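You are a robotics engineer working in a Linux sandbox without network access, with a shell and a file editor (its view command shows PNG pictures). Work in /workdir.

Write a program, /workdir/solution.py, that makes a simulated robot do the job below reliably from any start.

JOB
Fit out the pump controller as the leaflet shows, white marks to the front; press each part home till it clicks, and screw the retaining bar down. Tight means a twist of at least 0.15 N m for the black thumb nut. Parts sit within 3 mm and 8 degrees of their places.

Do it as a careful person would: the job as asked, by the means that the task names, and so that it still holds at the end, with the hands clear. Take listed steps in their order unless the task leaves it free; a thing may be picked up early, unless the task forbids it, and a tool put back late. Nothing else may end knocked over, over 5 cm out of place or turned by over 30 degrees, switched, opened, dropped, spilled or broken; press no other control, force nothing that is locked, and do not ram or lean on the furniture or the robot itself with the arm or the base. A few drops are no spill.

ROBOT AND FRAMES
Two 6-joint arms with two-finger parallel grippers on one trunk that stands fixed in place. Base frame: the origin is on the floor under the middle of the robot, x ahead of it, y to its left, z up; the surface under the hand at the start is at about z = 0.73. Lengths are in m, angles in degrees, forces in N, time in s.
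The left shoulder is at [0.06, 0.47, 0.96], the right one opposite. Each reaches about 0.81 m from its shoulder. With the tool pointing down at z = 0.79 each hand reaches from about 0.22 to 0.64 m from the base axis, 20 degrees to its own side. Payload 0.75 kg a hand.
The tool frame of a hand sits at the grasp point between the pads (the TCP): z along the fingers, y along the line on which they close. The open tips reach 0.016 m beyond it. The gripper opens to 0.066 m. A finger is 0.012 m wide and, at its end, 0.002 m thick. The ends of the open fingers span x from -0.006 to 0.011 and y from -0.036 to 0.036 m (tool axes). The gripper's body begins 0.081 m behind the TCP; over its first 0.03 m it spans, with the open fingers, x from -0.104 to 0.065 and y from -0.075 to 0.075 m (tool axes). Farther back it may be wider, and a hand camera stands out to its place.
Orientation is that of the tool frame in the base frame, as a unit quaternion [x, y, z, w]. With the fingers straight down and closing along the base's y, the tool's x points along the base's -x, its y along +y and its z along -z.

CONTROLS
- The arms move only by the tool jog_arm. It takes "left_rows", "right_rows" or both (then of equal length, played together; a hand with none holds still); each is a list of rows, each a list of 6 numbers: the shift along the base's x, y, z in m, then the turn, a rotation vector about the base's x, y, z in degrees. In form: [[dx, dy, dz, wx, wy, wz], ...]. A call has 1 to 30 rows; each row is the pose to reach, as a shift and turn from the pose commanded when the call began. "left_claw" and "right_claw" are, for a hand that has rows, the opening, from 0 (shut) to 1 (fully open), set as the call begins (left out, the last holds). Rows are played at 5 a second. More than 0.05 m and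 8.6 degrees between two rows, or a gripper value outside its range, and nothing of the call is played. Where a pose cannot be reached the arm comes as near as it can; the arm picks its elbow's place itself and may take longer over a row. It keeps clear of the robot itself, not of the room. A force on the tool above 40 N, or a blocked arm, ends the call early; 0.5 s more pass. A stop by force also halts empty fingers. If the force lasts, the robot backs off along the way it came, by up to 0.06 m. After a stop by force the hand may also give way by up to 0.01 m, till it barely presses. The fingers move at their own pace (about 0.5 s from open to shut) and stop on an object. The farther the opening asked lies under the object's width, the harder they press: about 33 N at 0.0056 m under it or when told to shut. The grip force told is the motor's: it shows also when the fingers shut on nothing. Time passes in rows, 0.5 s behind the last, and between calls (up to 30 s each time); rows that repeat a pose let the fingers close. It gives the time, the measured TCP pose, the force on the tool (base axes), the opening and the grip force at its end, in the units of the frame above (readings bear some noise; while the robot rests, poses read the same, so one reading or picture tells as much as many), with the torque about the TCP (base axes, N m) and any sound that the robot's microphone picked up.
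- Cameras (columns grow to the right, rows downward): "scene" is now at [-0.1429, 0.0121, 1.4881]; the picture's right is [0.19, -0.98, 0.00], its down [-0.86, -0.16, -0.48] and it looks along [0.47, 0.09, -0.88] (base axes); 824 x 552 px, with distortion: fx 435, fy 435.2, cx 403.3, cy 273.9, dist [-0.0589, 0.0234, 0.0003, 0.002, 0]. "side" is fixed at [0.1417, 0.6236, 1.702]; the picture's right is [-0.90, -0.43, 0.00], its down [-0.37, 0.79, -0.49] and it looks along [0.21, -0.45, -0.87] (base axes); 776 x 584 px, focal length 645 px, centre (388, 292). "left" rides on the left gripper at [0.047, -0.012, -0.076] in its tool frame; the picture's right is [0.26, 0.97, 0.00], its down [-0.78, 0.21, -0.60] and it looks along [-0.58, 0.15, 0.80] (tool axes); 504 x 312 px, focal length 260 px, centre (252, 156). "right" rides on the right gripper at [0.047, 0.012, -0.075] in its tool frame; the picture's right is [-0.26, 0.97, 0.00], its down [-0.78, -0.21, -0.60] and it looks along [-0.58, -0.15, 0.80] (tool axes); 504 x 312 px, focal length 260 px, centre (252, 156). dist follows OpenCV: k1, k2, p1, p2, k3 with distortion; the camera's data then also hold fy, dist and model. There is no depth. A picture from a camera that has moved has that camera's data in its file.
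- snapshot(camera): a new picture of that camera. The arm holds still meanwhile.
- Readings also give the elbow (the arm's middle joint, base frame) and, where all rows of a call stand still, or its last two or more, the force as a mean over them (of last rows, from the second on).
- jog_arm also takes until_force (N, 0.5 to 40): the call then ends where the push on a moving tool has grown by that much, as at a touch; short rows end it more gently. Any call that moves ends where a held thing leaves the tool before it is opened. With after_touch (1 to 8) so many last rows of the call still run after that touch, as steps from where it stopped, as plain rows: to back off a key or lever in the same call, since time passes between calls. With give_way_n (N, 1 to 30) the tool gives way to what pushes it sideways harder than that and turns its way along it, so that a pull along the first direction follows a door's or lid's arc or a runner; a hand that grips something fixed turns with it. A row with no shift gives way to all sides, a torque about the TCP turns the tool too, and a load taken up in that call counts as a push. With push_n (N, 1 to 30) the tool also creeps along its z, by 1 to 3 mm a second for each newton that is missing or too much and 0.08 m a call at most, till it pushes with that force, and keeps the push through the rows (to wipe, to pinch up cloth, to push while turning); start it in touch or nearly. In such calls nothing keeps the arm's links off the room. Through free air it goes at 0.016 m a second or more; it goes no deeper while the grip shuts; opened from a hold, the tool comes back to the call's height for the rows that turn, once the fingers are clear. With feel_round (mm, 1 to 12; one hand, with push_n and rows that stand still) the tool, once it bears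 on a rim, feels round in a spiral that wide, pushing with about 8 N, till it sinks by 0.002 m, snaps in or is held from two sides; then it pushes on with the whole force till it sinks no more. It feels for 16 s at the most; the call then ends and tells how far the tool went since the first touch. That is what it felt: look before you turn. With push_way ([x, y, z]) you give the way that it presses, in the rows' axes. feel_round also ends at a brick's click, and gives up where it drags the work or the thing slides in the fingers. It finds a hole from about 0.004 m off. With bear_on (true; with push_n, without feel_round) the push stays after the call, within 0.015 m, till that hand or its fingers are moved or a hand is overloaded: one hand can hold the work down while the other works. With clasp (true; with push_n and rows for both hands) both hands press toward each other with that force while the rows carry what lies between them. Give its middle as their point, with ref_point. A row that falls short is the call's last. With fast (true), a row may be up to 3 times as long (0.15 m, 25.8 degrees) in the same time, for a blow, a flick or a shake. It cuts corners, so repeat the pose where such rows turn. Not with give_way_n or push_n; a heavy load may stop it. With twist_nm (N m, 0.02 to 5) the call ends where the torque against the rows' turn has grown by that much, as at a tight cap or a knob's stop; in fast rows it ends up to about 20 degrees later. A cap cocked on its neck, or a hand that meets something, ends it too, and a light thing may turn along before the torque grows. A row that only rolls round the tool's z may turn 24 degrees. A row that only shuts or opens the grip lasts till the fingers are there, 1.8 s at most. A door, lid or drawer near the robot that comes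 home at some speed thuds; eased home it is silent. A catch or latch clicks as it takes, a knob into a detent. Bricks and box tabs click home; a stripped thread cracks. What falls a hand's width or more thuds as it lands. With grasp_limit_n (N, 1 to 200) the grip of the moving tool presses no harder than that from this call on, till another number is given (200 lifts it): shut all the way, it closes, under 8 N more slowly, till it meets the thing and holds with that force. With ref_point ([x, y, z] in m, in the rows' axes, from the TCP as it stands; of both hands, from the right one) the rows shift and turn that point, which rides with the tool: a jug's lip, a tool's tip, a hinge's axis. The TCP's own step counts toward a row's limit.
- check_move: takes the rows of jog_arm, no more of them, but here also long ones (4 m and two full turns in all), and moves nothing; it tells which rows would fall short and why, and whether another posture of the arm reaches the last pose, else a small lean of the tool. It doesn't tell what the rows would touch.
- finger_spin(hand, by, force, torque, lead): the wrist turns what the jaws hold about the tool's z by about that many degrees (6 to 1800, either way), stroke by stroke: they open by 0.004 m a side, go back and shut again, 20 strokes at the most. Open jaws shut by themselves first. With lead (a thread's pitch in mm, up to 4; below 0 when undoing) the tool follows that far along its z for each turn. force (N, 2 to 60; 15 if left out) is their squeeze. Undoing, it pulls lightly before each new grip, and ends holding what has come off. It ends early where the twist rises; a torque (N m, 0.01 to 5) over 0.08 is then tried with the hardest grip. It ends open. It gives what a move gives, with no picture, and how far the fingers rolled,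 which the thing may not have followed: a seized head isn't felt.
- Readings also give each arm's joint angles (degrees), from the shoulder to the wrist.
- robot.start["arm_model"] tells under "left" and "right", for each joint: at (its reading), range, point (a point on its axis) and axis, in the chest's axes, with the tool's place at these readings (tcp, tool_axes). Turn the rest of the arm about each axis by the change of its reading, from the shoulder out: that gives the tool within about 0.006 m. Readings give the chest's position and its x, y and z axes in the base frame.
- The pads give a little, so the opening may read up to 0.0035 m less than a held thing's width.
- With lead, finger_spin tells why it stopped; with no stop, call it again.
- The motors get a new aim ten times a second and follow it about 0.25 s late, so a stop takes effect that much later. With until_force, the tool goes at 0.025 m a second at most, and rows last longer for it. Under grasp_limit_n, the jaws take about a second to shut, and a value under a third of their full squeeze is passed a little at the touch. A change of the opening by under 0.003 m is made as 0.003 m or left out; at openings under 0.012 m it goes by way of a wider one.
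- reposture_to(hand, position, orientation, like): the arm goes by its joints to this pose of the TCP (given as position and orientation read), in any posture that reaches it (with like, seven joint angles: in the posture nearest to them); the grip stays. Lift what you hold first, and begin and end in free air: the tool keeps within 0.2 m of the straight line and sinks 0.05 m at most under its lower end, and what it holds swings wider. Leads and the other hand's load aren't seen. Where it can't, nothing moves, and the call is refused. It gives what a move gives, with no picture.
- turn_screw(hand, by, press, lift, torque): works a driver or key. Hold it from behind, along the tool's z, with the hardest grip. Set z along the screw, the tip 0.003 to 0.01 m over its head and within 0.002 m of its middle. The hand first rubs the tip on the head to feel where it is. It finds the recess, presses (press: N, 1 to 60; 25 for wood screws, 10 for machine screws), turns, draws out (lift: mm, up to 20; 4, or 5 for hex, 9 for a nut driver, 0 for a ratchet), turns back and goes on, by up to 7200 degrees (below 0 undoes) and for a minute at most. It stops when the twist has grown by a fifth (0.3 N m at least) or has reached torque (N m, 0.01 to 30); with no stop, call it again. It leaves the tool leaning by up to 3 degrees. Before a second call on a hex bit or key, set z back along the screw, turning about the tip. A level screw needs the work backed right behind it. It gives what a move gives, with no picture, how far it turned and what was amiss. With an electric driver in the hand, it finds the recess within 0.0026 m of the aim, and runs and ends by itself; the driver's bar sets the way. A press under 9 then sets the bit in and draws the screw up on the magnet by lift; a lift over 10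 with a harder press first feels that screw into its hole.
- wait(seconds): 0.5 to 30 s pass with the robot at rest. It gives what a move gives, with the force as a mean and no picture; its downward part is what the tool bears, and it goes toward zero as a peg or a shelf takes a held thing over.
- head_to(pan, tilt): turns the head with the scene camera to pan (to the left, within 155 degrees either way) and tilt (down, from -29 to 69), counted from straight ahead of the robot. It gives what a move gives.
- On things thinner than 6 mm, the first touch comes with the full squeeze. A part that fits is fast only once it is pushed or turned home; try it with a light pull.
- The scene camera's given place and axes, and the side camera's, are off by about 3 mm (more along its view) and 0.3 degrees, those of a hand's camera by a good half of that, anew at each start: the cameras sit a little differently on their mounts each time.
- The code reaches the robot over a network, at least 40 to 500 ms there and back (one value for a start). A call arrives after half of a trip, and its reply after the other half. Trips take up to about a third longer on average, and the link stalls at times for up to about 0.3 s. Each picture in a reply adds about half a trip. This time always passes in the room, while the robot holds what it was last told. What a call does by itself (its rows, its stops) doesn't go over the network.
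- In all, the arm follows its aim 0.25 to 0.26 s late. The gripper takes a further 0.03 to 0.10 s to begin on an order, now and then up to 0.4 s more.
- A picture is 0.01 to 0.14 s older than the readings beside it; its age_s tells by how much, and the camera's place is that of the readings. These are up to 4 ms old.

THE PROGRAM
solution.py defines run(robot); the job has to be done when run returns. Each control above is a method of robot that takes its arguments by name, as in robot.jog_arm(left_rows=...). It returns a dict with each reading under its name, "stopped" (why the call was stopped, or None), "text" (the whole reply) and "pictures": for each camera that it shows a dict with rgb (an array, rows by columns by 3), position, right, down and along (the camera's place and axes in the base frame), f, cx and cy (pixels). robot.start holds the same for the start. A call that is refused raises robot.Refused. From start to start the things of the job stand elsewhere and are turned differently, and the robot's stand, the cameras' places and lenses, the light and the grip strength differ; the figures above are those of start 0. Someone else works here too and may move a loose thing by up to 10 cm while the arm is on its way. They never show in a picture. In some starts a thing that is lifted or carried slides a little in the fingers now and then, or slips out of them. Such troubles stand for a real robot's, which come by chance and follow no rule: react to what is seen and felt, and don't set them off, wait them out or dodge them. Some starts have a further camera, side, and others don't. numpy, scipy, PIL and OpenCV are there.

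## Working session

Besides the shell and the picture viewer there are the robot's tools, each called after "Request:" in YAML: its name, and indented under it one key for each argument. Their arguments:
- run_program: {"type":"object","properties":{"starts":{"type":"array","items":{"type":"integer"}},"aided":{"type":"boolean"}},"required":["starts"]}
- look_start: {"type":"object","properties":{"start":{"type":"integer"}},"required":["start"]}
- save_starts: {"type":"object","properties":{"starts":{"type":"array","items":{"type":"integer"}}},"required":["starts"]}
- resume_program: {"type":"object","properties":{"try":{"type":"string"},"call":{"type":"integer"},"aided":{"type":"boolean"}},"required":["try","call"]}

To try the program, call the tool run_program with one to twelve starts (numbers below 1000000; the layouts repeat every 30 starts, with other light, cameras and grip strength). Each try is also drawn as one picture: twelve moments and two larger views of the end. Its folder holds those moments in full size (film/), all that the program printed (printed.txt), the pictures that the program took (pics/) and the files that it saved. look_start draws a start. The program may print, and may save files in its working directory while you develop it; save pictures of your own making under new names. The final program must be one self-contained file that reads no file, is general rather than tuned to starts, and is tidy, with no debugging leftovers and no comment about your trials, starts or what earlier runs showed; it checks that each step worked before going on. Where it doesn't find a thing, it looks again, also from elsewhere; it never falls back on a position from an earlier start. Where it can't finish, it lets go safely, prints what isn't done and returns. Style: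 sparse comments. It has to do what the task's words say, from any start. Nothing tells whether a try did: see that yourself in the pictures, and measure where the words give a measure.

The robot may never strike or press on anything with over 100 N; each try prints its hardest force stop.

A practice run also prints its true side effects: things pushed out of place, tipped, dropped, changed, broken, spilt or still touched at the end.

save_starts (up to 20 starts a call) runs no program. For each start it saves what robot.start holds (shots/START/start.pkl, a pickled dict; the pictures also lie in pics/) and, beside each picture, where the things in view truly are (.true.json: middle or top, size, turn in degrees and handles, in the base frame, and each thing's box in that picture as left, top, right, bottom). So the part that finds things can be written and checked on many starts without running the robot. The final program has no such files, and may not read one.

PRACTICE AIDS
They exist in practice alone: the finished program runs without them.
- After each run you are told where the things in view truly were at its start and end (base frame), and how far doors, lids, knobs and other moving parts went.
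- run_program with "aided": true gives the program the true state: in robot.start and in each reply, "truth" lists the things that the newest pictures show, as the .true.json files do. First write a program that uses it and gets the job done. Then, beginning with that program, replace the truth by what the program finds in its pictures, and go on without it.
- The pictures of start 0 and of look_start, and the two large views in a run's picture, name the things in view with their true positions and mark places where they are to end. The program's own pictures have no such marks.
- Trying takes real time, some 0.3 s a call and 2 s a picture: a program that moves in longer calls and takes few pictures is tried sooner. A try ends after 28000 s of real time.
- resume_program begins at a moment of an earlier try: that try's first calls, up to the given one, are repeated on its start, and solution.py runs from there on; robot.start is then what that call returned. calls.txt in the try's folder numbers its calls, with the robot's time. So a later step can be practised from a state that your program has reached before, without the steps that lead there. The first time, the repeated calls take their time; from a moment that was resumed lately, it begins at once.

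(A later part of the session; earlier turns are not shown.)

```bash
cd /workdir && cat src/base.py src/plan.py src/work.py
```

```text
PARK = {'left': pose([.27, .44, 1.08], DOWN), 'right': pose([.25, -.56, 1.08], DOWN)}
BODY = Model([box(-300, 193, -700, 700, 600, 848, BLACK)] + [prism(disc(60, y, 128, 8), 848, 995, BLACK) for y in (-470, 470)], 500)
AROUND = Model([box(210, 450, 0, 460, -10, 260, WHITE), box(205, 450, -310, 0, -10, 125, WHITE, 0),
                box(215, 450, -700, -310, -10, 50, WHITE, 0), box(-600, 600, 600, 700, -10, 900, WHITE, 0)])
LEANS = np.unique((lambda az, lean, roll: rot(Z, az) @ rot(Y, lean) @ rot(Z, roll - az) @ DOWN)(
    *grid(np.arange(0, 360, 30), [0, 15, 30, 45], np.arange(0, 360, 22.5))).round(9), axis=0)


def steep(T):
    """Low where the hand's camera looks straight down."""
    return 100 * (T[:, :3, :3] @ unit([-.3, 0, 1]))[:, 2]


class Bench:
    """The two arms and what is known of the things on the board."""

    def __init__(self, robot):
        self.robot, self.base, self.things = robot, pose(), kit()
        self.arms = {hand: Arm(robot, hand) for hand in HANDS}
        self.busy = None
        self.frame, self.frame_doubt, self.fixed = pose(), np.zeros((6, 6)), FIXED

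    def known(self, but=None):
        return [(t.kind.model, t.pose) for t in self.things if t.pose is not None and t is not but]

    def scenery(self, but=None):
        held = [(arm.thing.kind.model, arm.tool @ arm.grasp) for arm in self.arms.values() if arm.thing not in (None, but)]
        return [(self.fixed, pose())] + self.known(but) + held

    def room(self, but=None):
        return Room([(self.fixed, pose()), (AROUND, pose()), (BODY, self.base)] + self.known(but))

    def set_up(self):
        for hand, arm in self.arms.items():
            arm.reposture(solve(hand, PARK[hand]))
        for pan, tilt in (self.robot.start['head pan, tilt'], (0, 52), (25, 55), (-25, 55)):
            self.robot.head_to(pan=pan, tilt=tilt)
            frame, score = find_frame(Picture(self.robot.snapshot(camera='scene')['pictures']['scene']))
            if score > .4:
                break
        else:
            raise Trouble('the controller frame was not found')
        self.base = inv(frame)
        for hand, arm in self.arms.items():
            arm.sense = Sense(hand, self.base, arm.sense.mount)
        pic = self.overview()
        read_rack(pic, [t for t in self.things if t.look == 'card'])
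        self.seek(pic, self.things)

    def overview(self):
        """A picture from the head, with both arms out of the way."""
        self.use(None)
        pic = Picture(self.robot.snapshot(camera='scene')['pictures']['scene'])
        fit = best_fit(pic, [(self.fixed, inv(self.base @ pic.told))], carried(self.base @ pic.told, doubt(4, .4)))
        pic.place, pic.spread, pic.fixed = inv(fit.pose), doubt(.5, .1), self.fixed
        pic.hidden = pic.cover(BODY, inv(pic.place) @ shifted(self.base, [-.013, 0, -.013]), 0)
        pic.cast = colour_cast(pic, self.scenery())
        return pic

    def use(self, arm):
        """Parks the other arm; at its first use an arm takes its bearings from the frame."""
        if self.busy not in (None, arm):
            self.busy.travel(self.base @ PARK[self.busy.hand], self.room())
        self.busy = arm
        if arm and len(arm.sense.seen) < 2:
            side = 1 if arm.hand == 'left' else -1
            for point, distance in ((-.04, .14 * side, .05), .15), ((-.06, .17 * side, .03), .11):
                self.view(arm, np.array(point), distance, margin=.025)
                self.look(arm)

    def look(self, arm):
        """A picture from the hand, placed on the board by the fixed things that it shows."""
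        pic = arm.snap()
        for _ in range(2):
            if self.frame_doubt[0, 0] > (.45 * MM) ** 2:
                self.follow_frame(pic)
            fit = best_fit(pic, seen_from(pic.place, self.scenery()), pic.spread)
            if fit.score > .36 or fit.length < 600 or self.frame_doubt[0, 0] > (6 * MM) ** 2:
                break
            self.doubt_frame(6)
        pic.placed = fit.score > .42 and fit.length > 250 and fit.surprise < 25
        if pic.placed:
            arm.sense.learn(arm.q, inv(fit.measured), fit.noise)
            pic.place, pic.spread = arm.tool @ arm.sense.mount, inv(inv(pic.spread) + fit.knowledge)
        pic.fit, pic.fixed, pic.cast = fit, self.fixed, colour_cast(pic, self.scenery())
        return pic

    def doubt_frame(self, mm):
        """The frame stands loose on the board, and a push may shift it."""
        self.frame_doubt = self.frame_doubt + doubt([mm, mm, 0], [0, 0, .3 * mm])

    def follow_frame(self, pic):
        frame, rest = (FRAME, self.frame), self.scenery()[1:]
        place, spread = pic.place, pic.spread
        fit = best_fit(pic, seen_from(place, [(BOARD, pose()), frame] + rest), spread)
        if fit.score > .45 and fit.length > 150 and fit.surprise < 12:
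            place, spread = inv(fit.pose), inv(inv(spread) + fit.knowledge)
        spread = carried(inv(self.frame), spread) + self.frame_doubt
        fit = best_fit(pic, seen_from(place, [frame, (BOARD, pose())] + rest), spread, keep=3)
        self.frame_fit = fit
        if fit.score > .42 and fit.length > 250:
            gain = self.frame_doubt @ inv(spread + fit.noise)
            move = self.frame @ screw(gain @ unscrew(inv(self.frame) @ place @ fit.measured)) @ inv(self.frame)
            self.frame, self.frame_doubt = move @ self.frame, self.frame_doubt - gain @ self.frame_doubt
            self.fixed = fixed_model(self.frame)
            for thing in self.things:
                thing.seat = move @ thing.seat
                if thing.done:
                    thing.pose = thing.seat

    def view(self, arm, point, distance, wish=steep, margin=.012):
        """Goes to where the hand's camera sees a point between the finger tips."""
        T = pose(point - distance * (LEANS @ [-.15, 0, 1]), LEANS)
        T = T[arm.slack(T) > 3]
        cost = np.abs(arm.sense.joints(T) - arm.q).max(1) / DEG * .3 + wish(T)
        self.go_to_any(arm, T[np.argsort(cost)], self.room(), margin)

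    def go_to_any(self, arm, goals, room, margin):
        """Goes to the first of some poses that is free and has a free way to it."""
        free = (goal for some in np.array_split(goals, len(goals) // 20 + 1) if len(some)
                for goal in some[arm.clearance(some, room, load=arm.load, within=margin + MM) > margin])
        for goal in itertools.islice(free, 4):
            with contextlib.suppress(Trouble):
                arm.travel(goal, room)
                return goal
        raise Trouble('the %s hand cannot get there' % arm.hand)

    def nearest_arm(self, point):
        """The arm in use, unless the other is much nearer."""
        return min(self.arms.values(), key=lambda arm: max(norm(apply(self.base, SHOULDER[arm.hand]) - point), .62) - .02 * (arm is self.busy))

    def seek(self, pic, things):
        """Gives the missing ones of these things a rough pose if the picture shows them."""
        plan = Map(pic)
        for thing in sorted((t for t in things if t.pose is None), key=lambda t: (t.look == 'grey', -t.kind.radius)):
            def is_new(point):
                return all(norm((point - q)[:2]) > .015 for q in thing.ruled_out + [t.centre for t in self.things if t.pose is not None])

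            fits = [rest_fit(pic, thing.kind, T, self.scenery()) for T in thing.stands if is_new(apply(T, thing.kind.centre))]
            fits = [fit for fit in fits if fit.merit > .6]
            for point in [p for p in plan.blobs(thing.look, self.known(), thing.last_seen) if is_new(p)][:4]:
                if max([fit.merit for fit in fits], default=0) < .85:
                    fits += [fit for fit in [locate(pic, thing.kind, point, self.scenery())] if fit and fit.merit > .68]
            if fits:
                thing.pose, thing.rough = max(fits, key=lambda f: f.merit).on_board, True

    def confirm(self, pic, thing, least=.62):
        """Fits a thing anew in a near picture; tells whether it is there. A flat view that shows a change leaves it rough."""
        kind, T, others = thing.kind, thing.pose, self.scenery(thing)
        flat = unit(thing.centre - pic.place[:3, 3])[2] > -.65 and not thing.rough
        on_stand = any(gap_between(T, S)[0] < 4 for S in thing.stands)
        stay = part_fit(pic, kind, T, others, at_centre(kind, T, [1.5, 1.5, .4], [.7, .7, 3]) + carried(inv(T), pic.spread))
        trust = .15 * (1 + thing.doubts) if flat else .04 * (not thing.rough or on_stand)

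        def best(*fits):
            return max(filter(None, fits), key=lambda f: f.merit + trust * (f is stay))

        fit = best(stay, rest_fit(pic, kind, T, others))
        if not on_stand and (thing.rough or fit.merit < thing.merit - .15):
            fit = best(fit, locate(pic, kind, thing.centre, others))
        if not flat:
            fit = best(fit, *flipped_fits(pic, kind, fit.on_board, others))
        self.last_fit = fit
        stays = fit is stay and trust and min(fit.score - .28, fit.merit - .5) > -.1 * thing.doubts * flat
        if flat and not stays:
            thing.pose, thing.rough, thing.doubts = fit.on_board if fit.merit > least else T, True, thing.doubts + 1
        elif stays or (fit.merit > least and fit.score > .3):
            thing.pose, thing.rough, thing.merit = fit.on_board, False, fit.merit
        else:
            return False
        return True

    def inspect(self, thing, least):
        """Looks at a roughly known thing from near by, and at others in the same picture."""
        arm = self.nearest_arm(thing.centre)
        self.use(arm)
        self.view(arm, thing.centre, .06 + 1.1 * thing.kind.radius)
        pic = self.look(arm)
        for other in self.things:
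            if other is not thing and other.pose is not None and other.rough and not other.stands:
                q = apply(inv(pic.place) @ other.pose, other.kind.skin)
                if norm(q).max() < .2 and pic.shows(pic.pixels(q)).all():
                    self.confirm(pic, other, .85)
        self.check(pic, thing, least)

    def check(self, pic, thing, least=.62):
        """Tells whether a thing is surely about where it was; if it is gone, seeks it in the rest of the picture."""
        if self.confirm(pic, thing, least):
            return not thing.rough
        self.rule_out(thing)
        self.seek(pic, [thing])
        return False

    def rule_out(self, thing):
        if thing.rough:
            thing.ruled_out.append(thing.centre)
        if not thing.rough or thing.doubts:
            thing.last_seen = thing.centre * [1, 1, 0]
        thing.pose = None

    def pursue(self, thing, pic, least):
        """Inspects the places where a thing may be, by what is known or by a picture; tells whether it was found."""
        for _ in range(5):
            if thing.pose is None and pic:
                self.seek(pic, [thing])
            if thing.pose is None or not thing.rough:
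                break
            try:
                self.inspect(thing, least)
            except Trouble:
                self.rule_out(thing)
        return thing.pose is not None and not thing.rough

    def look_over(self, point):
        """A picture of the board round a point from a hand, or of all of it from the head."""
        if point is None:
            return self.overview()
        arm = self.nearest_arm(point)
        self.use(arm)
        with contextlib.suppress(Trouble):
            self.view(arm, point, .18)
            arm.claw(OPEN)
            return self.look(arm)

    def find(self, thing):
        """Makes sure where a thing is, looking from the head and from the hands as needed."""
        lookouts = [np.array([x, y, 0]) for y in np.arange(-.42, .43, .12) for x in (-.15, -.04, .08)]
        if thing.last_seen is not None:
            lookouts.sort(key=lambda point: norm(point - thing.last_seen))
        for least, points in (.75, [None]), (.62, [None] + lookouts):
            thing.ruled_out = []
            if self.pursue(thing, None, least) or any(self.pursue(thing, self.look_over(point), least) for point in points):
                thing.ruled_out = []
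                return
        raise Trouble('the %s was not found' % thing.name)


BACK_OFF, REGRASP = .045, 5


class Planner:
    """Chooses holds and places to set a thing down, so that it gets from where it is to its seat."""

    def __init__(self, bench, thing):
        self.thing, self.kind, self.room, self.arms = thing, thing.kind, bench.room(thing), list(bench.arms.values())
        self.holds, self.widths, self.costs = self.kind.holds
        self.holder = next((arm for arm in self.arms if arm.thing is thing), None)
        if self.holder:
            self.holds = np.concatenate([self.holds, [inv(self.holder.grasp)]])
            self.widths, self.costs = np.r_[self.widths, self.holder.width], np.r_[self.costs, 0]

    def places(self, count, any_face=False):
        """Free poses in which the thing can rest."""
        stands = np.reshape([T for T in self.thing.stands if self.room.clearance(apply(T, self.kind.centre)[None]) > .003], (-1, 4, 4))
        if self.thing.look == 'card':
            return stands
        R = np.array([R for R, _ in self.kind.faces])[rng.choice(len(self.kind.faces), 8 * count, p=None if any_face else self.kind.liking)]
        T = self.kind.resting(rot(Z, rng.uniform(0, 360, len(R))) @ R, rng.uniform([-.165, -.41, 0], [.11, .41, 0], (len(R), 3)))
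        T = np.concatenate([np.reshape(self.thing.stops, (-1, 4, 4)), T])
        T = T[np.all(np.abs(apply(T, self.kind.model.corners)[..., :2] - [-.03, 0]) < [.16, .435], (1, 2))]
        shadow = apply(T, self.kind.skin[::3]) * [1.15, 1.15, 0] - apply(T, self.kind.centre[None]) * [.15, .15, 0]
        return np.concatenate([stands, T[self.room.headroom(shadow, 1)[0] > -MM][:count]])

    def rate(self, P, useful, usual_tilt):
        """What each hold of each arm costs at some poses of the thing."""
        costs = np.full((len(P), 2, len(self.holds)), np.inf, 'f4')
        tilt = np.arccos(np.clip(-P[:, 2, :3] @ self.holds[:, :3, 2].T, -1, 1)) / DEG
        for width in np.unique(self.widths):
            pairs = np.argwhere((tilt < 62) & (self.widths == width) & useful)
            points = hand_points(self.kind.opening(width), *EDGES).astype('f4')
            for some in np.array_split(pairs, len(pairs) // 3000 + 1):
                T = P[some[:, 0]] @ self.holds[some[:, 1]]
                near, wide = self.room.headroom(apply(T.astype('f4'), points), 0, 1)
                free = (near > 1.2 * MM) & (self.room.headroom(apply(T, np.outer([-.14, -.2], Z)), 2)[0] > .035)
                (i, j), T = some[free].T, T[free]
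                cost = 3 * MM / near[free] + 1.5 * (wide[free] < MM) + self.costs[j] / 2 + (tilt[i, j] / usual_tilt) ** 2
                for k, arm in enumerate(self.arms):
                    slack = arm.slack(np.stack([T, shifted(T, -BACK_OFF * T[:, :3, 2]), shifted(T, self.kind.lift * Z)])).min(0)
                    failed = sum((norm((T - S)[:, :3, 3]) < .04) & (np.sum(T[:, :3, :3] * S[:3, :3], (1, 2)) > 2.8)
                                 for which, S in self.thing.shunned if which is arm)
                    costs[i, k, j] = np.where(slack > 1, cost + 8 / (np.abs(slack) + 1) + 2 * failed, np.inf)
        return costs

    def next_step(self):
        """The arm, its hold and its width, the pose to bring the thing to, and whether that is the seat."""
        goals = self.thing.seat @ self.kind.likenesses
        first, last = self.rate((pose() if self.holder else self.thing.pose)[None], True, 50), self.rate(shifted(goals, Z * self.kind.drop), True, self.kind.seat_tilt)
        if self.holder:
            first[:] = np.inf
            first[0, self.arms.index(self.holder), -1] = 0
        useful = np.isfinite(np.concatenate([first, last])).any((0, 1))
        for count, holds, any_face, enough in (0, useful, False, 7), (1200, useful, False, 17), (1500, True, False, 40), (2500, True, True, np.inf):
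            P = np.concatenate([[pose()], goals, self.places(count, any_face)])
            costs = np.concatenate([first, last, self.rate(P[1 + len(goals):], holds, 50)])
            if self.holder:
                costs[:, 1 - self.arms.index(self.holder), -1] = np.inf
            total, rows, columns = cheapest(costs.reshape(len(P), -1), 1 + len(goals))
            self.report = count, total, [(p <= len(goals), P[p]) for p in rows], columns, 0
            if total < enough:
                self.thing.stops = P[rows[:-1]]
                arm, hold = divmod(columns[0], len(self.holds))
                return self.arms[arm], self.holds[hold], self.widths[hold], P[rows[0]], rows[0] <= len(goals)
        raise Trouble('no way was found to bring the %s to its place' % self.thing.name)


def cheapest(costs, spots):
    """The cheapest way from row 0 to one of the rows before `spots`, setting down three times at most: cost, rows, columns."""
    best, holding, stages = (np.inf, [], []), costs[0], []
    for regrasps in range(4 if len(costs) > spots else 1):
        stages.append((holding, (holding + costs).min(1)))
        p = 1 + stages[-1][1][1:spots].argmin()
        if stages[-1][1][p] < best[0]:
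            rows, columns = [p], []
            for k in range(regrasps, -1, -1):
                columns.insert(0, (stages[k][0] + costs[rows[0]]).argmin())
                if k:
                    rows.insert(0, spots + (stages[k - 1][1][spots:] + costs[spots:, columns[0]]).argmin())
            best = stages[-1][1][p], rows, columns
        holding = (stages[-1][1][spots:, None] + costs[spots:]).min(0, initial=np.inf) + REGRASP
    return best


class Handler(Bench):
    """Picks things up and sets them down."""

    def way_out(self, arm, T, thing, gap):
        """The direction in which the hand gets clear of a thing: back along the fingers, or more upright where that is not free."""
        ways = unit(np.outer([0, .5, 1.5, 50], Z) - T[:3, 2])
        poses, room = shifted(T, ways[:, None] * np.linspace(.2, 1, 5)[:, None] * BACK_OFF), self.room(thing)
        free = np.minimum(arm.clearance(poses, room, gap).min(1), arm.clearance(poses[:, -1], room, max(gap, .05)))
        return ways[np.argmax(np.minimum(free, .004) - .002 * (arm.slack(poses[:, -1]) < 0))]

    def pick(self, arm, thing, hold, width):
        """Grips and lifts a thing; where it is not as expected, only what is known of it changes."""
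        self.use(arm)
        planned, gap = thing.pose, thing.kind.opening(width)
        way = self.way_out(arm, planned @ hold, thing, gap)
        arm.travel(shifted(planned @ hold, way * BACK_OFF), self.room(), max(gap, .05))
        if not self.check(self.look(arm), thing):
            return
        if gap_between(planned @ hold, thing.pose @ hold)[0] > 6 or gap_between(planned, thing.pose)[1] > 6:
            return
        T = thing.pose @ hold
        arm.glide(shifted(T, way * .022), claw=gap)
        arm.settle(shifted(T, way * .022), 1.5, 2)
        stopped = arm.glide(T, step=6)
        if not stopped:
            arm.settle(T, 1.5, 1)
            off = unscrew(inv(T) @ arm.tool)
            arm.claw(0, grasp_limit_n=200)
        if stopped or not -5 * MM < arm.gap - width < 1.5 * MM:
            self.let_go(arm, thing, gap)
            thing.rough = True
            thing.shunned.append((arm, T))
            return
        arm.thing, arm.grasp, arm.width = thing, inv(hold @ screw(off * [1, 0, 1, 0, 1, 0])), width
        thing.pose, thing.doubts = None, 0
        arm.glide(shifted(arm.tool, Z * thing.kind.lift))
        self.study(arm, thing.kind.flips)

    def study(self, arm, flips=()):
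        """Measures how the thing sits in the fingers; tells by how far (mm) it has moved in them."""
        thing, before = arm.thing, arm.grasp
        pic = self.look(arm)
        if arm.gap < arm.width - 7 * MM:
            arm.thing, thing.last_seen = None, arm.tool[:3, 3] * [1, 1, 0]
            raise Lost()

        def fit_near(grasp, shift, turn, *options):
            spread = carried(inv(grasp) @ pose([PAD_X, 0, .01]), doubt(shift, turn))
            return part_fit(pic, thing.kind, pic.place @ inv(arm.sense.mount) @ grasp, self.scenery(thing), spread, *options)

        firm, loose = fit_near(before, [.6, .4, .6], [.7, .8, .7], (5, 3, 2)), fit_near(before, [4, .5, 4], [2, 9, 2])
        fit = firm if firm.score - .003 * firm.surprise > loose.score - .05 else loose
        for flipped in [fit_near(arm.sense.mount @ fit.pose @ flip, [2.5, .5, 2.5], [2, 3, 2]) for flip in flips]:
            if flipped.merit > max(fit.merit, loose.merit) + .06:
                fit = flipped
        self.last_fit, self.both = fit, (firm, loose)
        arm.grasp = arm.sense.mount @ fit.pose
        if thing.kind is NUT:  # its knurled outline tells its distance less well than the height at which it was gripped
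            sight = unit((arm.grasp - arm.sense.mount)[:3, 3])
            arm.grasp = shifted(arm.grasp, sight * np.clip((before - arm.grasp)[2, 3] / sight[2], -.004, .004))
        return norm(apply(arm.grasp, thing.kind.model.corners) - apply(before, thing.kind.model.corners)).max() / MM

    def release(self, arm, thing, gap, distance):
        arm.claw(gap)
        if arm.thing:
            arm.thing, thing.pose = None, arm.tool @ arm.grasp
        arm.glide(shifted(arm.tool, self.way_out(arm, arm.tool, thing, gap) * distance))

    def let_go(self, arm, thing, gap):
        """Opens the fingers, backs off and looks where the thing is now."""
        self.release(arm, thing, gap, BACK_OFF)
        self.check(self.look(arm), thing)

    def set_down(self, arm, P):
        thing = arm.thing
        arm.travel(shifted(P, Z * thing.kind.lift) @ inv(arm.grasp), self.room())
        if self.study(arm) > 3:
            return
        T = P @ inv(arm.grasp)
        arm.glide(shifted(T, Z * .005))
        arm.settle(shifted(T, Z * .005), 1.2, 2)
        if arm.glide(shifted(T, -Z * .0015), step=2.5) or (arm.tool - T)[2, 3] > .004:
            arm.glide(shifted(T, Z * thing.kind.lift))
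            thing.stops = []
            thing.shunned.append((arm, T))
            return
        self.let_go(arm, thing, thing.kind.opening(arm.width))
```

```bash
cd /workdir && cat src/fit.py src/nuts.py src/main.py
```

```text
def swung(point, x, y, roll, pitch):
    """A turn (degrees) about a point, with a level shift (mm)."""
    return pose(point + np.array([x, y, 0]) * MM, rot(X, roll) @ rot(Y, pitch)) @ pose(-point)


@contextlib.contextmanager
def shunning(arm, thing, T):
    """Notes a tool pose as one to avoid if the arm has trouble getting there."""
    try:
        yield
    except Trouble:
        thing.shunned.append((arm, T))
        raise


class Fitter(Handler):
    """Puts the parts in their places."""

    def fetch(self, thing):
        """Takes a thing, regripping it as needed, and holds it over its seat; gives the arm."""
        for _ in range(25):
            if not any(arm.thing for arm in self.arms.values()):
                self.find(thing)
            arm, hold, width, P, is_seat = Planner(self, thing).next_step()
            with contextlib.suppress(Lost), shunning(arm, thing, (P if arm.thing else thing.pose) @ hold):
                if not arm.thing:
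                    self.pick(arm, thing, hold, width)
                elif not is_seat:
                    self.set_down(arm, P)
                else:
                    thing.seat = P
                    arm.travel(self.over(arm, thing.kind.entry + .018), self.room())
                    if self.study(arm) < 3:
                        return arm
        raise Trouble('the %s could not be taken to its place' % thing.name)

    def over(self, arm, height, offset=pose()):
        """The tool's pose that holds the thing this high over its seat."""
        return shifted(arm.thing.seat @ offset, Z * height) @ inv(arm.grasp)

    def height(self, arm):
        tips = arm.thing.kind.tips
        return (apply(arm.tool @ arm.grasp, tips) - apply(arm.thing.seat, tips))[:, 2].max()

    def aside(self, arm):
        tips = arm.thing.kind.tips
        return norm((apply(arm.tool @ arm.grasp, tips) - apply(arm.thing.seat, tips))[:, :2]).max()

    def line_up(self, arm, height, offset=pose(), within=.5):
        """Holds the thing over its seat, as exactly as the camera tells."""
        arm.glide(self.over(arm, height, offset))
        for _ in range(4):
            self.study(arm)
            before = arm.reply
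            arm.settle(self.over(arm, height, offset), within, 2, apply(arm.grasp, arm.thing.kind.tips))
            if arm.reply is before:
                return

    def bear(self, arm, force):
        """Presses the held thing straight down, righting it about its tip."""
        seat, tip = arm.thing.seat, arm.thing.kind.tips.mean(0)
        upright = shifted(seat, apply(arm.tool @ arm.grasp, tip) - apply(seat, tip))
        return arm.bear(upright @ inv(arm.grasp), force, apply(arm.grasp, tip))

    def into_socket(self, arm, offset):
        """Brings a plug's tip into its socket and pushes it down; tells whether it is in."""
        entry = arm.thing.kind.entry
        self.line_up(arm, entry + .003, offset)
        arm.glide(self.over(arm, entry - .004, offset), step=2)
        self.bear(arm, 8)
        for reach in 2, 1.5:
            if self.height(arm) > entry - .0033 and not arm.clicks:
                self.doubt_frame(2)
                arm.feel(reach, 12)
                self.bear(arm, 18)
        if self.height(arm) < entry - .0033:
            self.push(arm)
        self.bear(arm, 0)
        self.study(arm)
        return arm.clicks or (self.height(arm) < entry - .0015 and self.aside(arm) < .0025)

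    def into_slot(self, arm, offset):
        """Dips a card's front corner between the guides, rights the card against the front one and pushes it down."""
        entry, corner = arm.thing.kind.entry, arm.thing.kind.tips[0]
        self.line_up(arm, entry + .008, offset @ swung(corner, 3, 0, 0, -5), 1)
        steps = (-4, 3, -5), (-4.5, -2.3, -5), (-6, -2.3, -2.5), (-8, -2, 0), (-11, 0, 0)
        way = [self.over(arm, entry + z * MM, offset @ swung(corner, x, 0, 0, pitch)) for z, x, pitch in steps]
        arm.follow(arm.sense.joints(np.array(way)), step=2.5, turn=1)
        self.study(arm)
        if self.height(arm) > entry - .005:
            return False
        for x, y, roll in (0, 0, 0), (-2, 1.5, 0), (0, 0, 1.5), (2, -1.5, 0), (0, 0, -1.5), (-3, 0, 1), (3, 0, -1), (0, 0, 0):
            offset = swung(Z * .035, x, y, roll, 0)
            arm.glide(self.over(arm, .012, offset), step=4)
            arm.glide(self.over(arm, 0, offset), step=2)
            self.push(arm)
            if arm.clicks or self.height(arm) < .0025:
                break
        self.bear(arm, 0)
        self.study(arm)
        return arm.clicks or self.height(arm) < .007

    def push(self, arm):
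        """Pushes the held thing down, harder and harder, until it clicks."""
        force = 18
        self.doubt_frame(1)
        for _ in range(12):
            before = self.height(arm)
            if arm.clicks or force > (34 if before < .008 else 26) or self.bear(arm, force):
                break
            force += 8 * (before - self.height(arm) < .8 * MM)

    def rise(self, pic, thing):
        """How far a thing stands proud of its seat in a picture, or None if it is not on the seat."""
        fits = [part_fit(pic, thing.kind, T, self.scenery(thing), doubt([.3, .3, 1.5], [1.2, 1.2, .7]) + carried(inv(T), pic.spread), (4, 2.5, 2))
                for T in shifted(thing.seat, np.outer(np.arange(0, thing.kind.highest, .002), Z))]
        fit = self.last_fit = max(fits, key=lambda f: f.score - .003 * f.surprise)
        return max((fit.on_board - thing.seat)[2, 3], 0) if fit.score > .35 else None

    def poke(self, arm, thing, forces):
        """Presses on a thing's top with the shut fingers."""
        top, tip = apply(thing.pose, thing.kind.top), np.array([PAD_X, 0, TIP])
        T = pose(top + Z * .025 - LEANS @ tip, LEANS)
        low = shifted(T, -Z * .032)
        T = T[(np.minimum(arm.slack(T), arm.slack(low)) > 2) & (arm.clearance(low, self.room(thing), 0) > .003)]
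        arm.claw(0)
        over = self.go_to_any(arm, T[np.argsort(np.abs(arm.sense.joints(T) - arm.q).max(1) + 8 * T[:, 2, 2])], self.room(), .004)
        self.look(arm)
        arm.glide(shifted(over, -Z * .019))
        arm.settle(shifted(over, -Z * .019), 1, 2, tip[None])
        arm.glide(shifted(over, -Z * .026), step=2)
        self.doubt_frame(1)
        for force in forces:
            if arm.bear(shifted(over, Z * (arm.tool - over)[2, 3]), force, tip) or arm.clicks:
                break
        arm.glide(over, step=4)
        arm.claw(.05)
        arm.settle(arm.tool, 0, 1)

    def press_home(self, arm, thing):
        """Makes sure that a thing that stands in its socket is home; tells whether it is."""
        for forces in (12, 24, 31, 36), (20, 34, 48), (20, 34, 60), None:
            pic = self.look(arm)
            rise = self.rise(pic, thing)
            if rise is None:
                self.view(arm, apply(thing.seat, thing.kind.centre), .08 + 1.1 * thing.kind.radius)
                pic = self.look(arm)
                rise = self.rise(pic, thing)
            if arm.clicks and (rise or 0) < .006:
                return True
            if rise is None or not forces:
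                break
            thing.pose = shifted(thing.seat, Z * rise)
            self.poke(arm, thing, forces)
        if rise is None:
            self.check(pic, thing)
        return rise is not None and rise < .0012


PITCH, NUT_GAP = .0008, .023 + NUT.spare


class Finisher(Fitter):
    """Lays the bar on its posts and screws the thumb nuts down, in strokes of the whole hand round the stud."""

    def onto_studs(self, arm, offset):
        """Lowers the bar over both studs; tells whether both are in its holes."""
        self.line_up(arm, BAR.entry + .003, offset, .6)
        for height in BAR.entry - .006, BAR.drop:
            arm.glide(self.over(arm, height, offset), step=1.5)
            self.study(arm)
            if self.height(arm) > min(BAR.entry - .003, height + .006):
                return False
        return True

    def lies_home(self, arm, bar):
        """Tells whether the bar lies on both posts, if need be after a nudge."""
        for nudged in False, True:
            pic = self.look(arm)
            rise = self.rise(pic, bar)
            if rise is not None and rise < .0025:
                return True
            if not nudged:
                self.poke(arm, bar, (8,))
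        self.check(pic, bar)
        return False

    def round_stud(self, nut, hold, angles, heights):
        return shifted(nut.seat @ pose(R=rot(Z, angles)), np.multiply.outer(heights, Z)) @ hold

    def stroke(self, arm, nut, hold, lowest):
        """The longest clockwise run of angles through which the arm can turn a hold."""
        angles = np.arange(360, -360, -6.)
        low, high = (self.round_stud(nut, hold, angles, height) for height in (lowest, NUT.entry + .006))
        free = np.minimum(arm.slack(low), arm.slack(high)) > 2
        free[1:] &= np.abs(np.diff(arm.sense.joints(low), axis=0)).max(1) < 20 * DEG
        if free.any():
            free[free] = arm.clearance(low[free], self.room(nut), NUT_GAP) > .0015
        ends = np.flatnonzero(np.diff(np.r_[0, free, 0])).reshape(-1, 2)
        return max((angles[a:b] for a, b in ends), key=len, default=angles[:0])

    def turn(self, arm, nut, hold, angles, heights, **options):
        return arm.follow(arm.sense.joints(self.round_stud(nut, hold, angles, heights)), turn=8, **options)

    def onto_stud(self, arm, offset):
        """Sets a nut on the stud's tip and turns it; tells whether it has sunk onto it."""
        nut = arm.thing
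        angles = self.stroke(arm, nut, inv(arm.grasp), NUT.drop)[:30]
        if len(angles) < 2:
            angles = np.zeros(2)
        start = offset @ pose(R=rot(Z, angles[0]))
        arm.travel(self.over(arm, NUT.entry + .012, start), self.room())
        self.line_up(arm, NUT.entry + .003, start)
        self.doubt_frame(1)
        arm.glide(self.over(arm, NUT.drop, start), step=1.5)
        self.turn(arm, nut, inv(arm.grasp), angles, NUT.drop)
        return self.height(arm) < NUT.entry - .003

    def best_stroke(self, nut):
        """The arm, the hold and the angles that turn a nut best."""
        options = [(arm, hold, self.stroke(arm, nut, hold, 0), cost) for hold, _, cost in zip(*NUT.holds) for arm in self.arms.values()
                   if hold[1, 1] > .999 and hold[2, 2] < -.45]
        arm, hold, angles, _ = max(options, key=lambda o: 20 * np.log(min(len(o[2]), 45) + .1) - 15 * np.arccos(-o[1][2, 2]) - 3 * o[3] + 2 * (o[0] is self.busy))
        if len(angles) < 4:
            raise Trouble('no hand can turn it')
        return arm, hold, angles

    def screw_down(self, arm, nut):
        """Turns a nut that stands on its stud until it is tight; tells whether it is."""
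        arm, hold, angles = self.best_stroke(nut)
        self.use(arm)
        height, turned, seated = max((nut.pose - nut.seat)[2, 3], 0), 0, 0
        T = self.round_stud(nut, hold, angles[0], height)
        arm.travel(shifted(T, self.way_out(arm, T, nut, NUT_GAP) * .025), self.room(), NUT_GAP)
        while turned < 5000:
            height = self.rise(self.look(arm), nut)
            if height is None or height > NUT.entry - .002:
                self.check(self.look(arm), nut)
                return False
            T = self.round_stud(nut, hold, angles[0], height)
            arm.glide(T)
            arm.settle(T, 1, 2)
            if seated >= 2:
                return self.tighten(arm, nut, hold, angles, height)
            arm.claw(0, grasp_limit_n=12)
            heights = np.maximum(height + PITCH * (angles - angles[0]) / 360, 0) - .5 * MM
            for some in np.array_split(np.arange(len(angles)), len(angles) // 15 + 1):
                stopped = self.turn(arm, nut, hold, angles[some], heights[some], twist_nm=.2)
                if stopped:
                    break
            seated += bool(stopped) or arm.twist > .15 or turned > 2600
            turned += angles[0] - angles[some[-1]]
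            arm.claw(NUT_GAP)
            self.doubt_frame(.5)
            now = np.argmin(gap_between(self.round_stud(nut, hold, angles, 0), arm.tool)[1])
            self.turn(arm, nut, hold, angles[now::-1], heights[now] + MM)
        return False


class Job(Finisher):
    """The steps of the leaflet."""

    def install(self, thing):
        """Brings a thing to its seat and makes it fast there, trying again where that fails."""
        insert, fasten = {BAR: (self.onto_studs, self.lies_home), NUT: (self.onto_stud, self.screw_down)}.get(
            thing.kind, (self.into_slot if thing.kind.racked else self.into_socket, self.press_home))
        troubles = 0
        for attempt in range(14):
            try:
                arm = self.fetch(thing)
                arm.clicks = 0
                if not insert(arm, pose(rng.normal(size=3) * [1, 1, 0] * .6 * MM * (attempt > 1))):
                    thing.shunned.append((arm, self.over(arm, 0)))
                    self.lift_off(arm)
                    continue
                self.release(arm, thing, thing.kind.opening(arm.width), .03)
                arm.settle(arm.tool, 0, 1)
                if fasten(arm, thing):
                    thing.pose, thing.done = thing.seat, True
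                    return
            except Lost:
                pass
            except (Trouble, self.robot.Refused):
                troubles += 1
                if troubles > 4:
                    raise
                self.back_off()
        raise Trouble('the %s did not go in' % thing.name)

    def lift_off(self, arm):
        entry = arm.thing.kind.entry
        arm.glide(shifted(arm.tool, Z * (entry + .012 - min(self.height(arm), entry))), step=4)
        self.study(arm)

    def back_off(self):
        """Raises the hand in use a little."""
        if self.busy:
            self.busy.glide(shifted(self.busy.tool, Z * .03))

    def put_away(self, arm):
        """Sets the held thing down at a free place."""
        planner = Planner(self, arm.thing)
        places = planner.places(600)
        costs = planner.rate(places, np.arange(len(planner.holds)) == len(planner.holds) - 1, 50)[:, planner.arms.index(arm), -1]
        for k in np.argsort(costs)[:5]:
            if arm.thing and np.isfinite(costs[k]):
                with contextlib.suppress(Trouble, Lost):
                    self.set_down(arm, places[k])

    def work(self):
        self.set_up()
        for thing in self.things:
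            if not thing.stands:
                with contextlib.suppress(Trouble):
                    self.find(thing)
        for thing in self.things:
            self.install(thing)

    def clear_hands(self):
        if self.busy and self.busy.thing:
            self.put_away(self.busy)
        with contextlib.suppress(Trouble):
            self.use(None)
        self.back_off()


def run(robot):
    job = Job(robot)
    try:
        job.work()
    except (Trouble, robot.Refused) as trouble:
        print('Stopped: %s.' % trouble)
    job.clear_hands()
    left = [thing.name for thing in job.things if not thing.done]
    print('Not done: %s.' % ', '.join(left) if left else 'All parts are fitted and both nuts are tight.')
```

```bash
cd /workdir && cat x/dev.py x/full.py x/e6.py x/e7.py; cat ed.py build.py
```

```text
import sys, pickle, time, traceback, base64, zlib, copy
np.set_printoptions(suppress=True,linewidth=200,precision=2)
class Spy:
    def __init__(s, r): s.r=r; s.start=r.start; s.Refused=r.Refused; s.calls=[]; s.lastpic=None; s.n0=0; s.truth=r.start.get('truth')
    @property
    def n(s): return s.n0+len(s.calls)
    def __getattr__(s, n):
        def f(**k):
            try: a=getattr(s.r,n)(**k)
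            except s.r.Refused as e:
                s.calls.append((n,k,{'refused':str(e)})); log('REFUSED',n,str(e)[:150]); raise
            if n=='snapshot': s.lastpic=dict(a['pictures'][k['camera']],cam=k['camera'])
            if 'truth' in a: s.truth=a['truth']
            s.calls.append((n,k,{x:v for x,v in a.items() if x not in('pictures','truth')}))
            if a.get('stopped'): log('stopped',a['stopped'])
            return a
        return f
D=type('D',(),{})(); D.lines=[]; D.pics=[]; D.points={}; D.extra=[]
def log(*a):
    D.lines.append('%4d %4.0f '%(D.spy.n,time.time()-D.t0)+' '.join(('%.2f'%x if isinstance(x,(float,np.floating)) else str(x)) for x in a))
def tw(A,B): return np.round(unscrew(inv(A)@B)/np.r_[[MM]*3,[DEG]*3],1)
def err(A,B): return np.round(np.r_[(B-A)[:3,3]/MM,turn_between(A,B)/DEG],1)
def state(b):
    return dict(n=D.spy.n,base=b.base,frame=b.frame,frame_doubt=b.frame_doubt,busy=b.busy and b.busy.hand,
      things=[{k:v for k,v in vars(t).items() if k not in('kind','stands','shunned')} for t in b.things],
      arms={h:dict({k:v for k,v in vars(a).items() if k not in('robot','sense','thing','reply')},sense=vars(a.sense),thing=a.thing and b.things.index(a.thing)) for h,a in b.arms.items()})
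def checkpoint(b,tag):
    D.points[D.spy.n]=(tag,pickle.dumps(state(b))); log('## point',tag)
def restore(cls,spy,blob):
    s=pickle.loads(zlib.decompress(base64.b64decode(blob))); b=cls.__new__(cls); b.robot=spy; b.base=s['base']; b.things=kit(); b.arms={}; spy.n0=s['n']
    b.frame=s.get('frame',pose()); b.frame_doubt=s.get('frame_doubt',doubt([2,2,0],[0,0,.6])); b.fixed=fixed_model(b.frame)
    for t,v in zip(b.things,s['things']): vars(t).update(v)
    for h,v in s['arms'].items():
        a=Arm.__new__(Arm); a.clicks=0; vars(a).update(v); a.robot=spy; a.sense=Sense.__new__(Sense); vars(a.sense).update(v['sense']); a.thing=None if v['thing'] is None else b.things[v['thing']]; a.reply=spy.start; b.arms[h]=a
    b.busy=b.arms.get(s['busy']); return b
def wrap(cls,name,after):
    f=getattr(cls,name)
    def g(self,*a,**k):
        r=f(self,*a,**k); after(self,r,*a,**k); return r
    setattr(cls,name,g)
def keep(b,pic,arm=None):
    d=dict(D.spy.lastpic); d['rgb']=cv2.imencode('.jpg',np.ascontiguousarray(d['rgb'][...,2::-1]),[1,96,cv2.IMWRITE_JPEG_SAMPLING_FACTOR,cv2.IMWRITE_JPEG_SAMPLING_FACTOR_444])[1]
    D.pics.append(dict(d,n=D.spy.n,place=pic.place,spread=pic.spread,cast=pic.cast,mount=arm and arm.sense.mount,gap=arm and arm.gap,tag='',show=[],poses=[t.pose for t in b.things],base=b.base,frame=b.frame))
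def a_look(b,pic,arm):
    keep(b,pic,arm); f=pic.fit
    if not pic.placed or f.surprise>12: log('  look p%d'%(len(D.pics)-1),pic.placed,f.score,f.length,f.surprise)
def a_confirm(b,ok,pic,t,*k):
    f=b.last_fit; D.pics[-1]['show'].append((b.things.index(t),f.on_board)); D.pics[-1]['tag']+=' conf'
    log('  confirm p%d'%(len(D.pics)-1),t.name,'ROUGH' if ok and t.rough else ok,f.score,f.colour,f.merit,np.round(apply(f.on_board,t.kind.centre)/MM,1),'up',f.on_board[2,:3].round(2))
def a_study(b,moved,arm,*k):
    f,l=b.both; D.pics[-1]['show'].append((b.things.index(arm.thing),D.pics[-1]['place']@b.last_fit.pose)); D.pics[-1]['tag']+=' study'
    log('  study p%d'%(len(D.pics)-1),'firm' if b.last_fit is f else 'LOOSE' if b.last_fit is l else 'FLIPPED',f.score,f.surprise,l.score,'moved',moved,tw(f.pose,l.pose) if b.last_fit is l else '','gap %.1f'%(arm.gap/MM),tiperr(arm) if abs(tiperr(arm)[:3]).max()<90 else '')
def a_plan(p,r):
    count,total,path,grips,it=p.report; H=len(p.holds); prev=p.thing.pose; d=[]
    for (seat,T),g in zip(path,grips):
        h=p.holds[g%H]; tl=lambda A:-1 if A is None else np.arccos(-(A@h)[2,2])/DEG
        d.append('%s w%.0f c%.1f %.0f>%.0f(%s)'%('LR'[g//H],p.widths[g%H]/MM,p.costs[g%H],tl(prev),tl(T),'seat' if seat else '%d,%d %s'%(T[0,3]/MM,T[1,3]/MM,'up' if T[2,2]>.9 else 'ly'))); prev=T
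    log('plan',p.thing.name,count,total,*d)
wrap(Bench,'look',a_look); wrap(Bench,'overview',lambda b,pic:keep(b,pic)); wrap(Bench,'confirm',a_confirm); wrap(Handler,'study',a_study); wrap(Planner,'next_step',a_plan)
def said(arm): return [l for l in arm.reply['text'].split('\n') if not l.startswith(('time','left_','right_','chest','head','left j','right j','stops so'))]
def tiperr(arm):
    T=arm.tool@arm.grasp; tip=arm.thing.kind.tips.mean(0); seat=arm.thing.seat
    return np.round(np.r_[(apply(T,tip)-apply(seat,tip))/MM,turn_between(seat,T)/DEG],1)
def a_rise(b,r,pic,t):
    D.pics[-1]['show'].append((b.things.index(t),pic.place@b.last_fit.pose)); D.pics[-1]['tag']+=' rise'
    log('  rise p%d'%(len(D.pics)-1),t.name,r and r/MM,b.last_fit.score,err(t.seat,pic.place@b.last_fit.pose))
wrap(Fitter,'bear',lambda b,r,arm,force:log('  bear',force,tiperr(arm),arm.force,said(arm) or ''))
wrap(Fitter,'line_up',lambda b,r,arm,*k,**kw:log(' lined',tiperr(arm)))
wrap(Fitter,'into_socket',lambda b,r,arm,o:log(' IN',r,tiperr(arm)))
wrap(Fitter,'into_slot',lambda b,r,arm,o:log(' IN',r,tiperr(arm)))
wrap(Finisher,'onto_stud',lambda b,r,arm,o:log(' IN',r,tiperr(arm)))
wrap(Finisher,'onto_studs',lambda b,r,arm,o:log(' IN',r,tiperr(arm),b.height(arm)/MM))
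wrap(Fitter,'push',lambda b,r,arm:log(' pushed',arm.clicks,tiperr(arm)))
wrap(Fitter,'fetch',lambda b,r,t:checkpoint(b,'over '+t.name))
wrap(Fitter,'rise',a_rise)
wrap(Bench,'follow_frame',lambda b,r,pic:log('  frame',b.frame_fit.score,b.frame_fit.length,b.frame_fit.surprise,err(pose(),b.frame)[[0,1,5]],np.sqrt(b.frame_doubt[0,0])/MM))
wrap(Arm,'feel',lambda a,r,*k:log('  feel',tiperr(a),a.force,said(a)))
wrap(Fitter,'poke',lambda b,r,arm,*k:log('POKED',arm.clicks))
wrap(Handler,'pick',lambda b,r,arm,*k:log('picked',arm.thing is not None,arm.gap/MM,arm.grip))
wrap(Finisher,'best_stroke',lambda b,r,t:log('stroke',r[0].hand,np.arccos(-r[1][2,2])/DEG,r[2][0],r[2][-1]))
wrap(Finisher,'turn',lambda b,r,arm,nut,hold,*k,**o:o and log('  turned',err(nut.seat,arm.tool@inv(hold)),arm.force,'tw',arm.twist,arm.gap/MM,arm.grip,said(arm) or ''))
wrap(Handler,'release',lambda b,r,arm,t,g,d:d<.04 and checkpoint(b,'released'))
wrap(Job,'install',lambda b,r,t:checkpoint(b,'done '+t.name))
wrap(Job,'back_off',lambda b,r:log('BACK OFF',sys.exc_info()[1]))
_next=Planner.next_step
def next_step(p):
    try: return _next(p)
    except Trouble: D.extra.append(('plan',state(D.b),D.b.things.index(p.thing))); raise
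Planner.next_step=next_step
BLOB=None
def begin(robot,cls):
    D.spy=Spy(robot); D.t0=time.time()
    if BLOB: D.b=restore(cls,D.spy,BLOB); return D.b
    b=D.b=cls(D.spy); b.set_up(); log('set up',b.base[:3,3],[t.name for t in b.things if t.pose is None]); return b
_route=Arm.route
def route(a,T,room,gap):
    try: return _route(a,T,room,gap)
    except Trouble: log('NO ROUTE'); D.extra.append(('route',state(D.b),a.hand,T)); raise
Arm.route=route
def end():
    with contextlib.suppress(Exception): checkpoint(D.b,'end')
    open('log.txt','w').write('\n'.join(D.lines)+'\n')
    pickle.dump(dict(pics=D.pics,points=D.points,calls=D.spy.calls,n0=D.spy.n0,extra=D.extra),open('dev.pkl','wb'))
    print(D.spy.n,'calls',round(time.time()-D.t0),'s')
def run(robot):
    b=None
    try:
        b=begin(robot,Job)
        if not BLOB:
            for t in b.things:
                if not t.stands:
                    with contextlib.suppress(Trouble): b.find(t)
            checkpoint(b,'surveyed')
        for t in b.things:
            if not t.done: b.install(t)
    except Trouble as e: log('FAILED',e)
    except Exception: log('CRASH',traceback.format_exc()[-700:].replace('\n','|'))
    try: b.clear_hands()
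    except Trouble as e: log('FAILED',e)
    except Exception: log('CRASH',traceback.format_exc()[-700:].replace('\n','|'))
    end(); print('not done',[t.name for t in b.things if not t.done][:1])
def tighten(self, arm, nut, hold, angles, height):
    checkpoint(self,'seated')
    a=angles[0]
    for grip in 12,18,25,200:
        arm.claw(0, grasp_limit_n=grip)
        for k in range(5):
            if a-3<angles[-1]: break
            a-=3
            arm.follow([arm.sense.joints(self.round_stud(nut,hold,a,height))],rest=2)
            log('  tight',grip,a,err(nut.seat,arm.tool@inv(hold)),'tw',arm.twist,arm.grip,said(arm) or '')
        arm.claw(NUT_GAP)
    self.release(arm,nut,NUT_GAP,.041)
    self.rise(self.look(arm),nut)
    return True
Finisher.tighten=tighten
def rub(self, arm, height, reach, yaw, offset=pose(), turns=3, n=58):
    s=np.linspace(0,1,n); r=reach*MM*np.minimum(s/.85,(1-s)/.15); a=2*np.pi*turns*np.sqrt(s)
    way=pose(np.c_[r*np.cos(a),r*np.sin(a),0*s],rot(Z,yaw*np.sin(2*np.pi*4.5*s)))
    arm.follow(arm.sense.joints(self.over(arm,height,offset@way)),step=.8,turn=1)
def trial(b,arm,method,off):
    kind=arm.thing.kind; e=kind.entry
    b.line_up(arm,e+.003,off,.7)
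    arm.glide(b.over(arm,e-.003,off),step=1.5)
    h0=b.height(arm)/MM; f0=arm.force[2]; n0=D.spy.n; t0=arm.reply['time']
    b.doubt_frame(2)
    if h0>e/MM-1.5:
        if method=='feel': arm.feel(3,6)
        else: rub(b,arm,e-.003,2.5,.8 if kind is BAR else 0,off)
    h1=b.height(arm)/MM; t1=arm.reply['time']
    arm.glide(b.over(arm,e-.007,pose()),step=1.5)
    b.study(arm)
    log('TRIAL',arm.thing.name[:9],method,(off[:2,3]/MM).round(1),'h0',h0,'f',f0,'h1',h1,'h2',b.height(arm)/MM,tiperr(arm),'dt',t1-t0)
    b.lift_off(arm)
def run(robot):
    try:
        b=begin(robot,Job)
        for t in b.things[-3:]:
            arm=b.fetch(t)
            for k in range(6 if t is not b.things[-1] else 0):
                a=rng.uniform(0,6.3); yaw=rng.choice([-.4,.4]) if t.kind is BAR else 0
                trial(b,arm,['feel','rub'][k%2],pose(1.3*MM*np.array([np.cos(a),np.sin(a),0]),rot(Z,yaw)))
            b.install(t)
    except Trouble as e: log('FAILED',e)
    except Exception: log('CRASH',traceback.format_exc()[-700:].replace('\n','|'))
    end()
def screw_down(self, arm, nut):
    arm, hold, angles = self.best_stroke(nut)
    self.use(arm)
    grip=[200,22][self.things.index(nut)%2]
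    height, turned = max((nut.pose - nut.seat)[2, 3], 0), 0
    T = self.round_stud(nut, hold, angles[0], height)
    arm.travel(shifted(T, self.way_out(arm, T, nut, NUT_GAP) * .025), self.room(), NUT_GAP)
    stops=0
    while turned < 4000 and stops<3:
        height = self.rise(self.look(arm), nut)
        if height is None: return True
        T = self.round_stud(nut, hold, angles[0], height)
        arm.glide(T)
        arm.settle(T, 1, 2)
        arm.claw(0, grasp_limit_n=grip)
        heights = np.maximum(height + PITCH * (angles - angles[0]) / 360, 0) - .5 * MM
        for some in np.array_split(np.arange(len(angles)), len(angles) // 30 + 1):
            stopped = self.turn(arm, nut, hold, angles[some], heights[some], twist_nm=.15 if not stops else .3)
            if stopped or arm.twist>.25: break
        stops+= bool(stopped)
        now = np.argmin(gap_between(self.round_stud(nut, hold, angles, 0), arm.tool)[1])
        turned += angles[0] - angles[now]
        log('STROKE',grip,angles[0]-angles[now],stopped)
        arm.claw(NUT_GAP)
        self.doubt_frame(2 if stopped else 1)
        self.turn(arm, nut, hold, angles[now::-1], heights[now] + MM)
    self.release(arm,nut,NUT_GAP,.041)
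    self.rise(self.look(arm),nut)
    return True
Finisher.screw_down=screw_down
def onto_studs(self, arm, offset):
    self.line_up(arm, BAR.entry + .003, offset, .6)
    arm.glide(self.over(arm, BAR.entry-.003, offset), step=1.5)
    rub(self,arm,BAR.entry-.003,2.5,.8,offset); self.doubt_frame(2)
    for height in BAR.entry - .007, BAR.drop:
        arm.glide(self.over(arm, height, offset), step=1.5)
        self.study(arm)
        if self.height(arm) > min(BAR.entry - .003, height + .006):
            return False
    return True
def onto_stud(self, arm, offset):
    self.line_up(arm, NUT.entry + .003, offset,.7)
    arm.glide(self.over(arm, NUT.entry-.003, offset), step=1.5)
    if self.height(arm)>NUT.entry-.0015: arm.feel(3,6)
    self.doubt_frame(2)
    arm.glide(self.over(arm, NUT.drop), step=1.5)
    return self.height(arm) < NUT.entry - .003
Finisher.onto_stud=onto_stud; Finisher.onto_studs=onto_studs
wrap(Finisher,'onto_stud',lambda b,r,arm,o:log(' IN',r,tiperr(arm)))
wrap(Finisher,'onto_studs',lambda b,r,arm,o:log(' IN',r,tiperr(arm),b.height(arm)/MM))
def sub(f,a,b):
    f='/workdir/'+f; s=open(f).read(); assert s.count(a)==1,(f,s.count(a),a); open(f,'w').write(s.replace(a,b))
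def swap(f,start,end,new):
    """replaces from `start` up to (not including) `end`; end None = to the end of the file"""
    f='/workdir/'+f; s=open(f).read(); assert s.count(start)==1,(f,s.count(start),start); i=s.index(start); j=len(s) if end is None else s.index(end,i+1)
    open(f,'w').write(s[:i]+new+s[j:])
import sys
mods=open('/workdir/src/ORDER').read().split()
s=''.join(open(f'/workdir/src/{m}.py').read() for m in mods)
for f in sys.argv[1:]: s+='\n\n'+open(f).read()
compile(s,'solution.py','exec')
open('/workdir/solution.py','w').write(s)
print(len(s.splitlines()),'lines')
```

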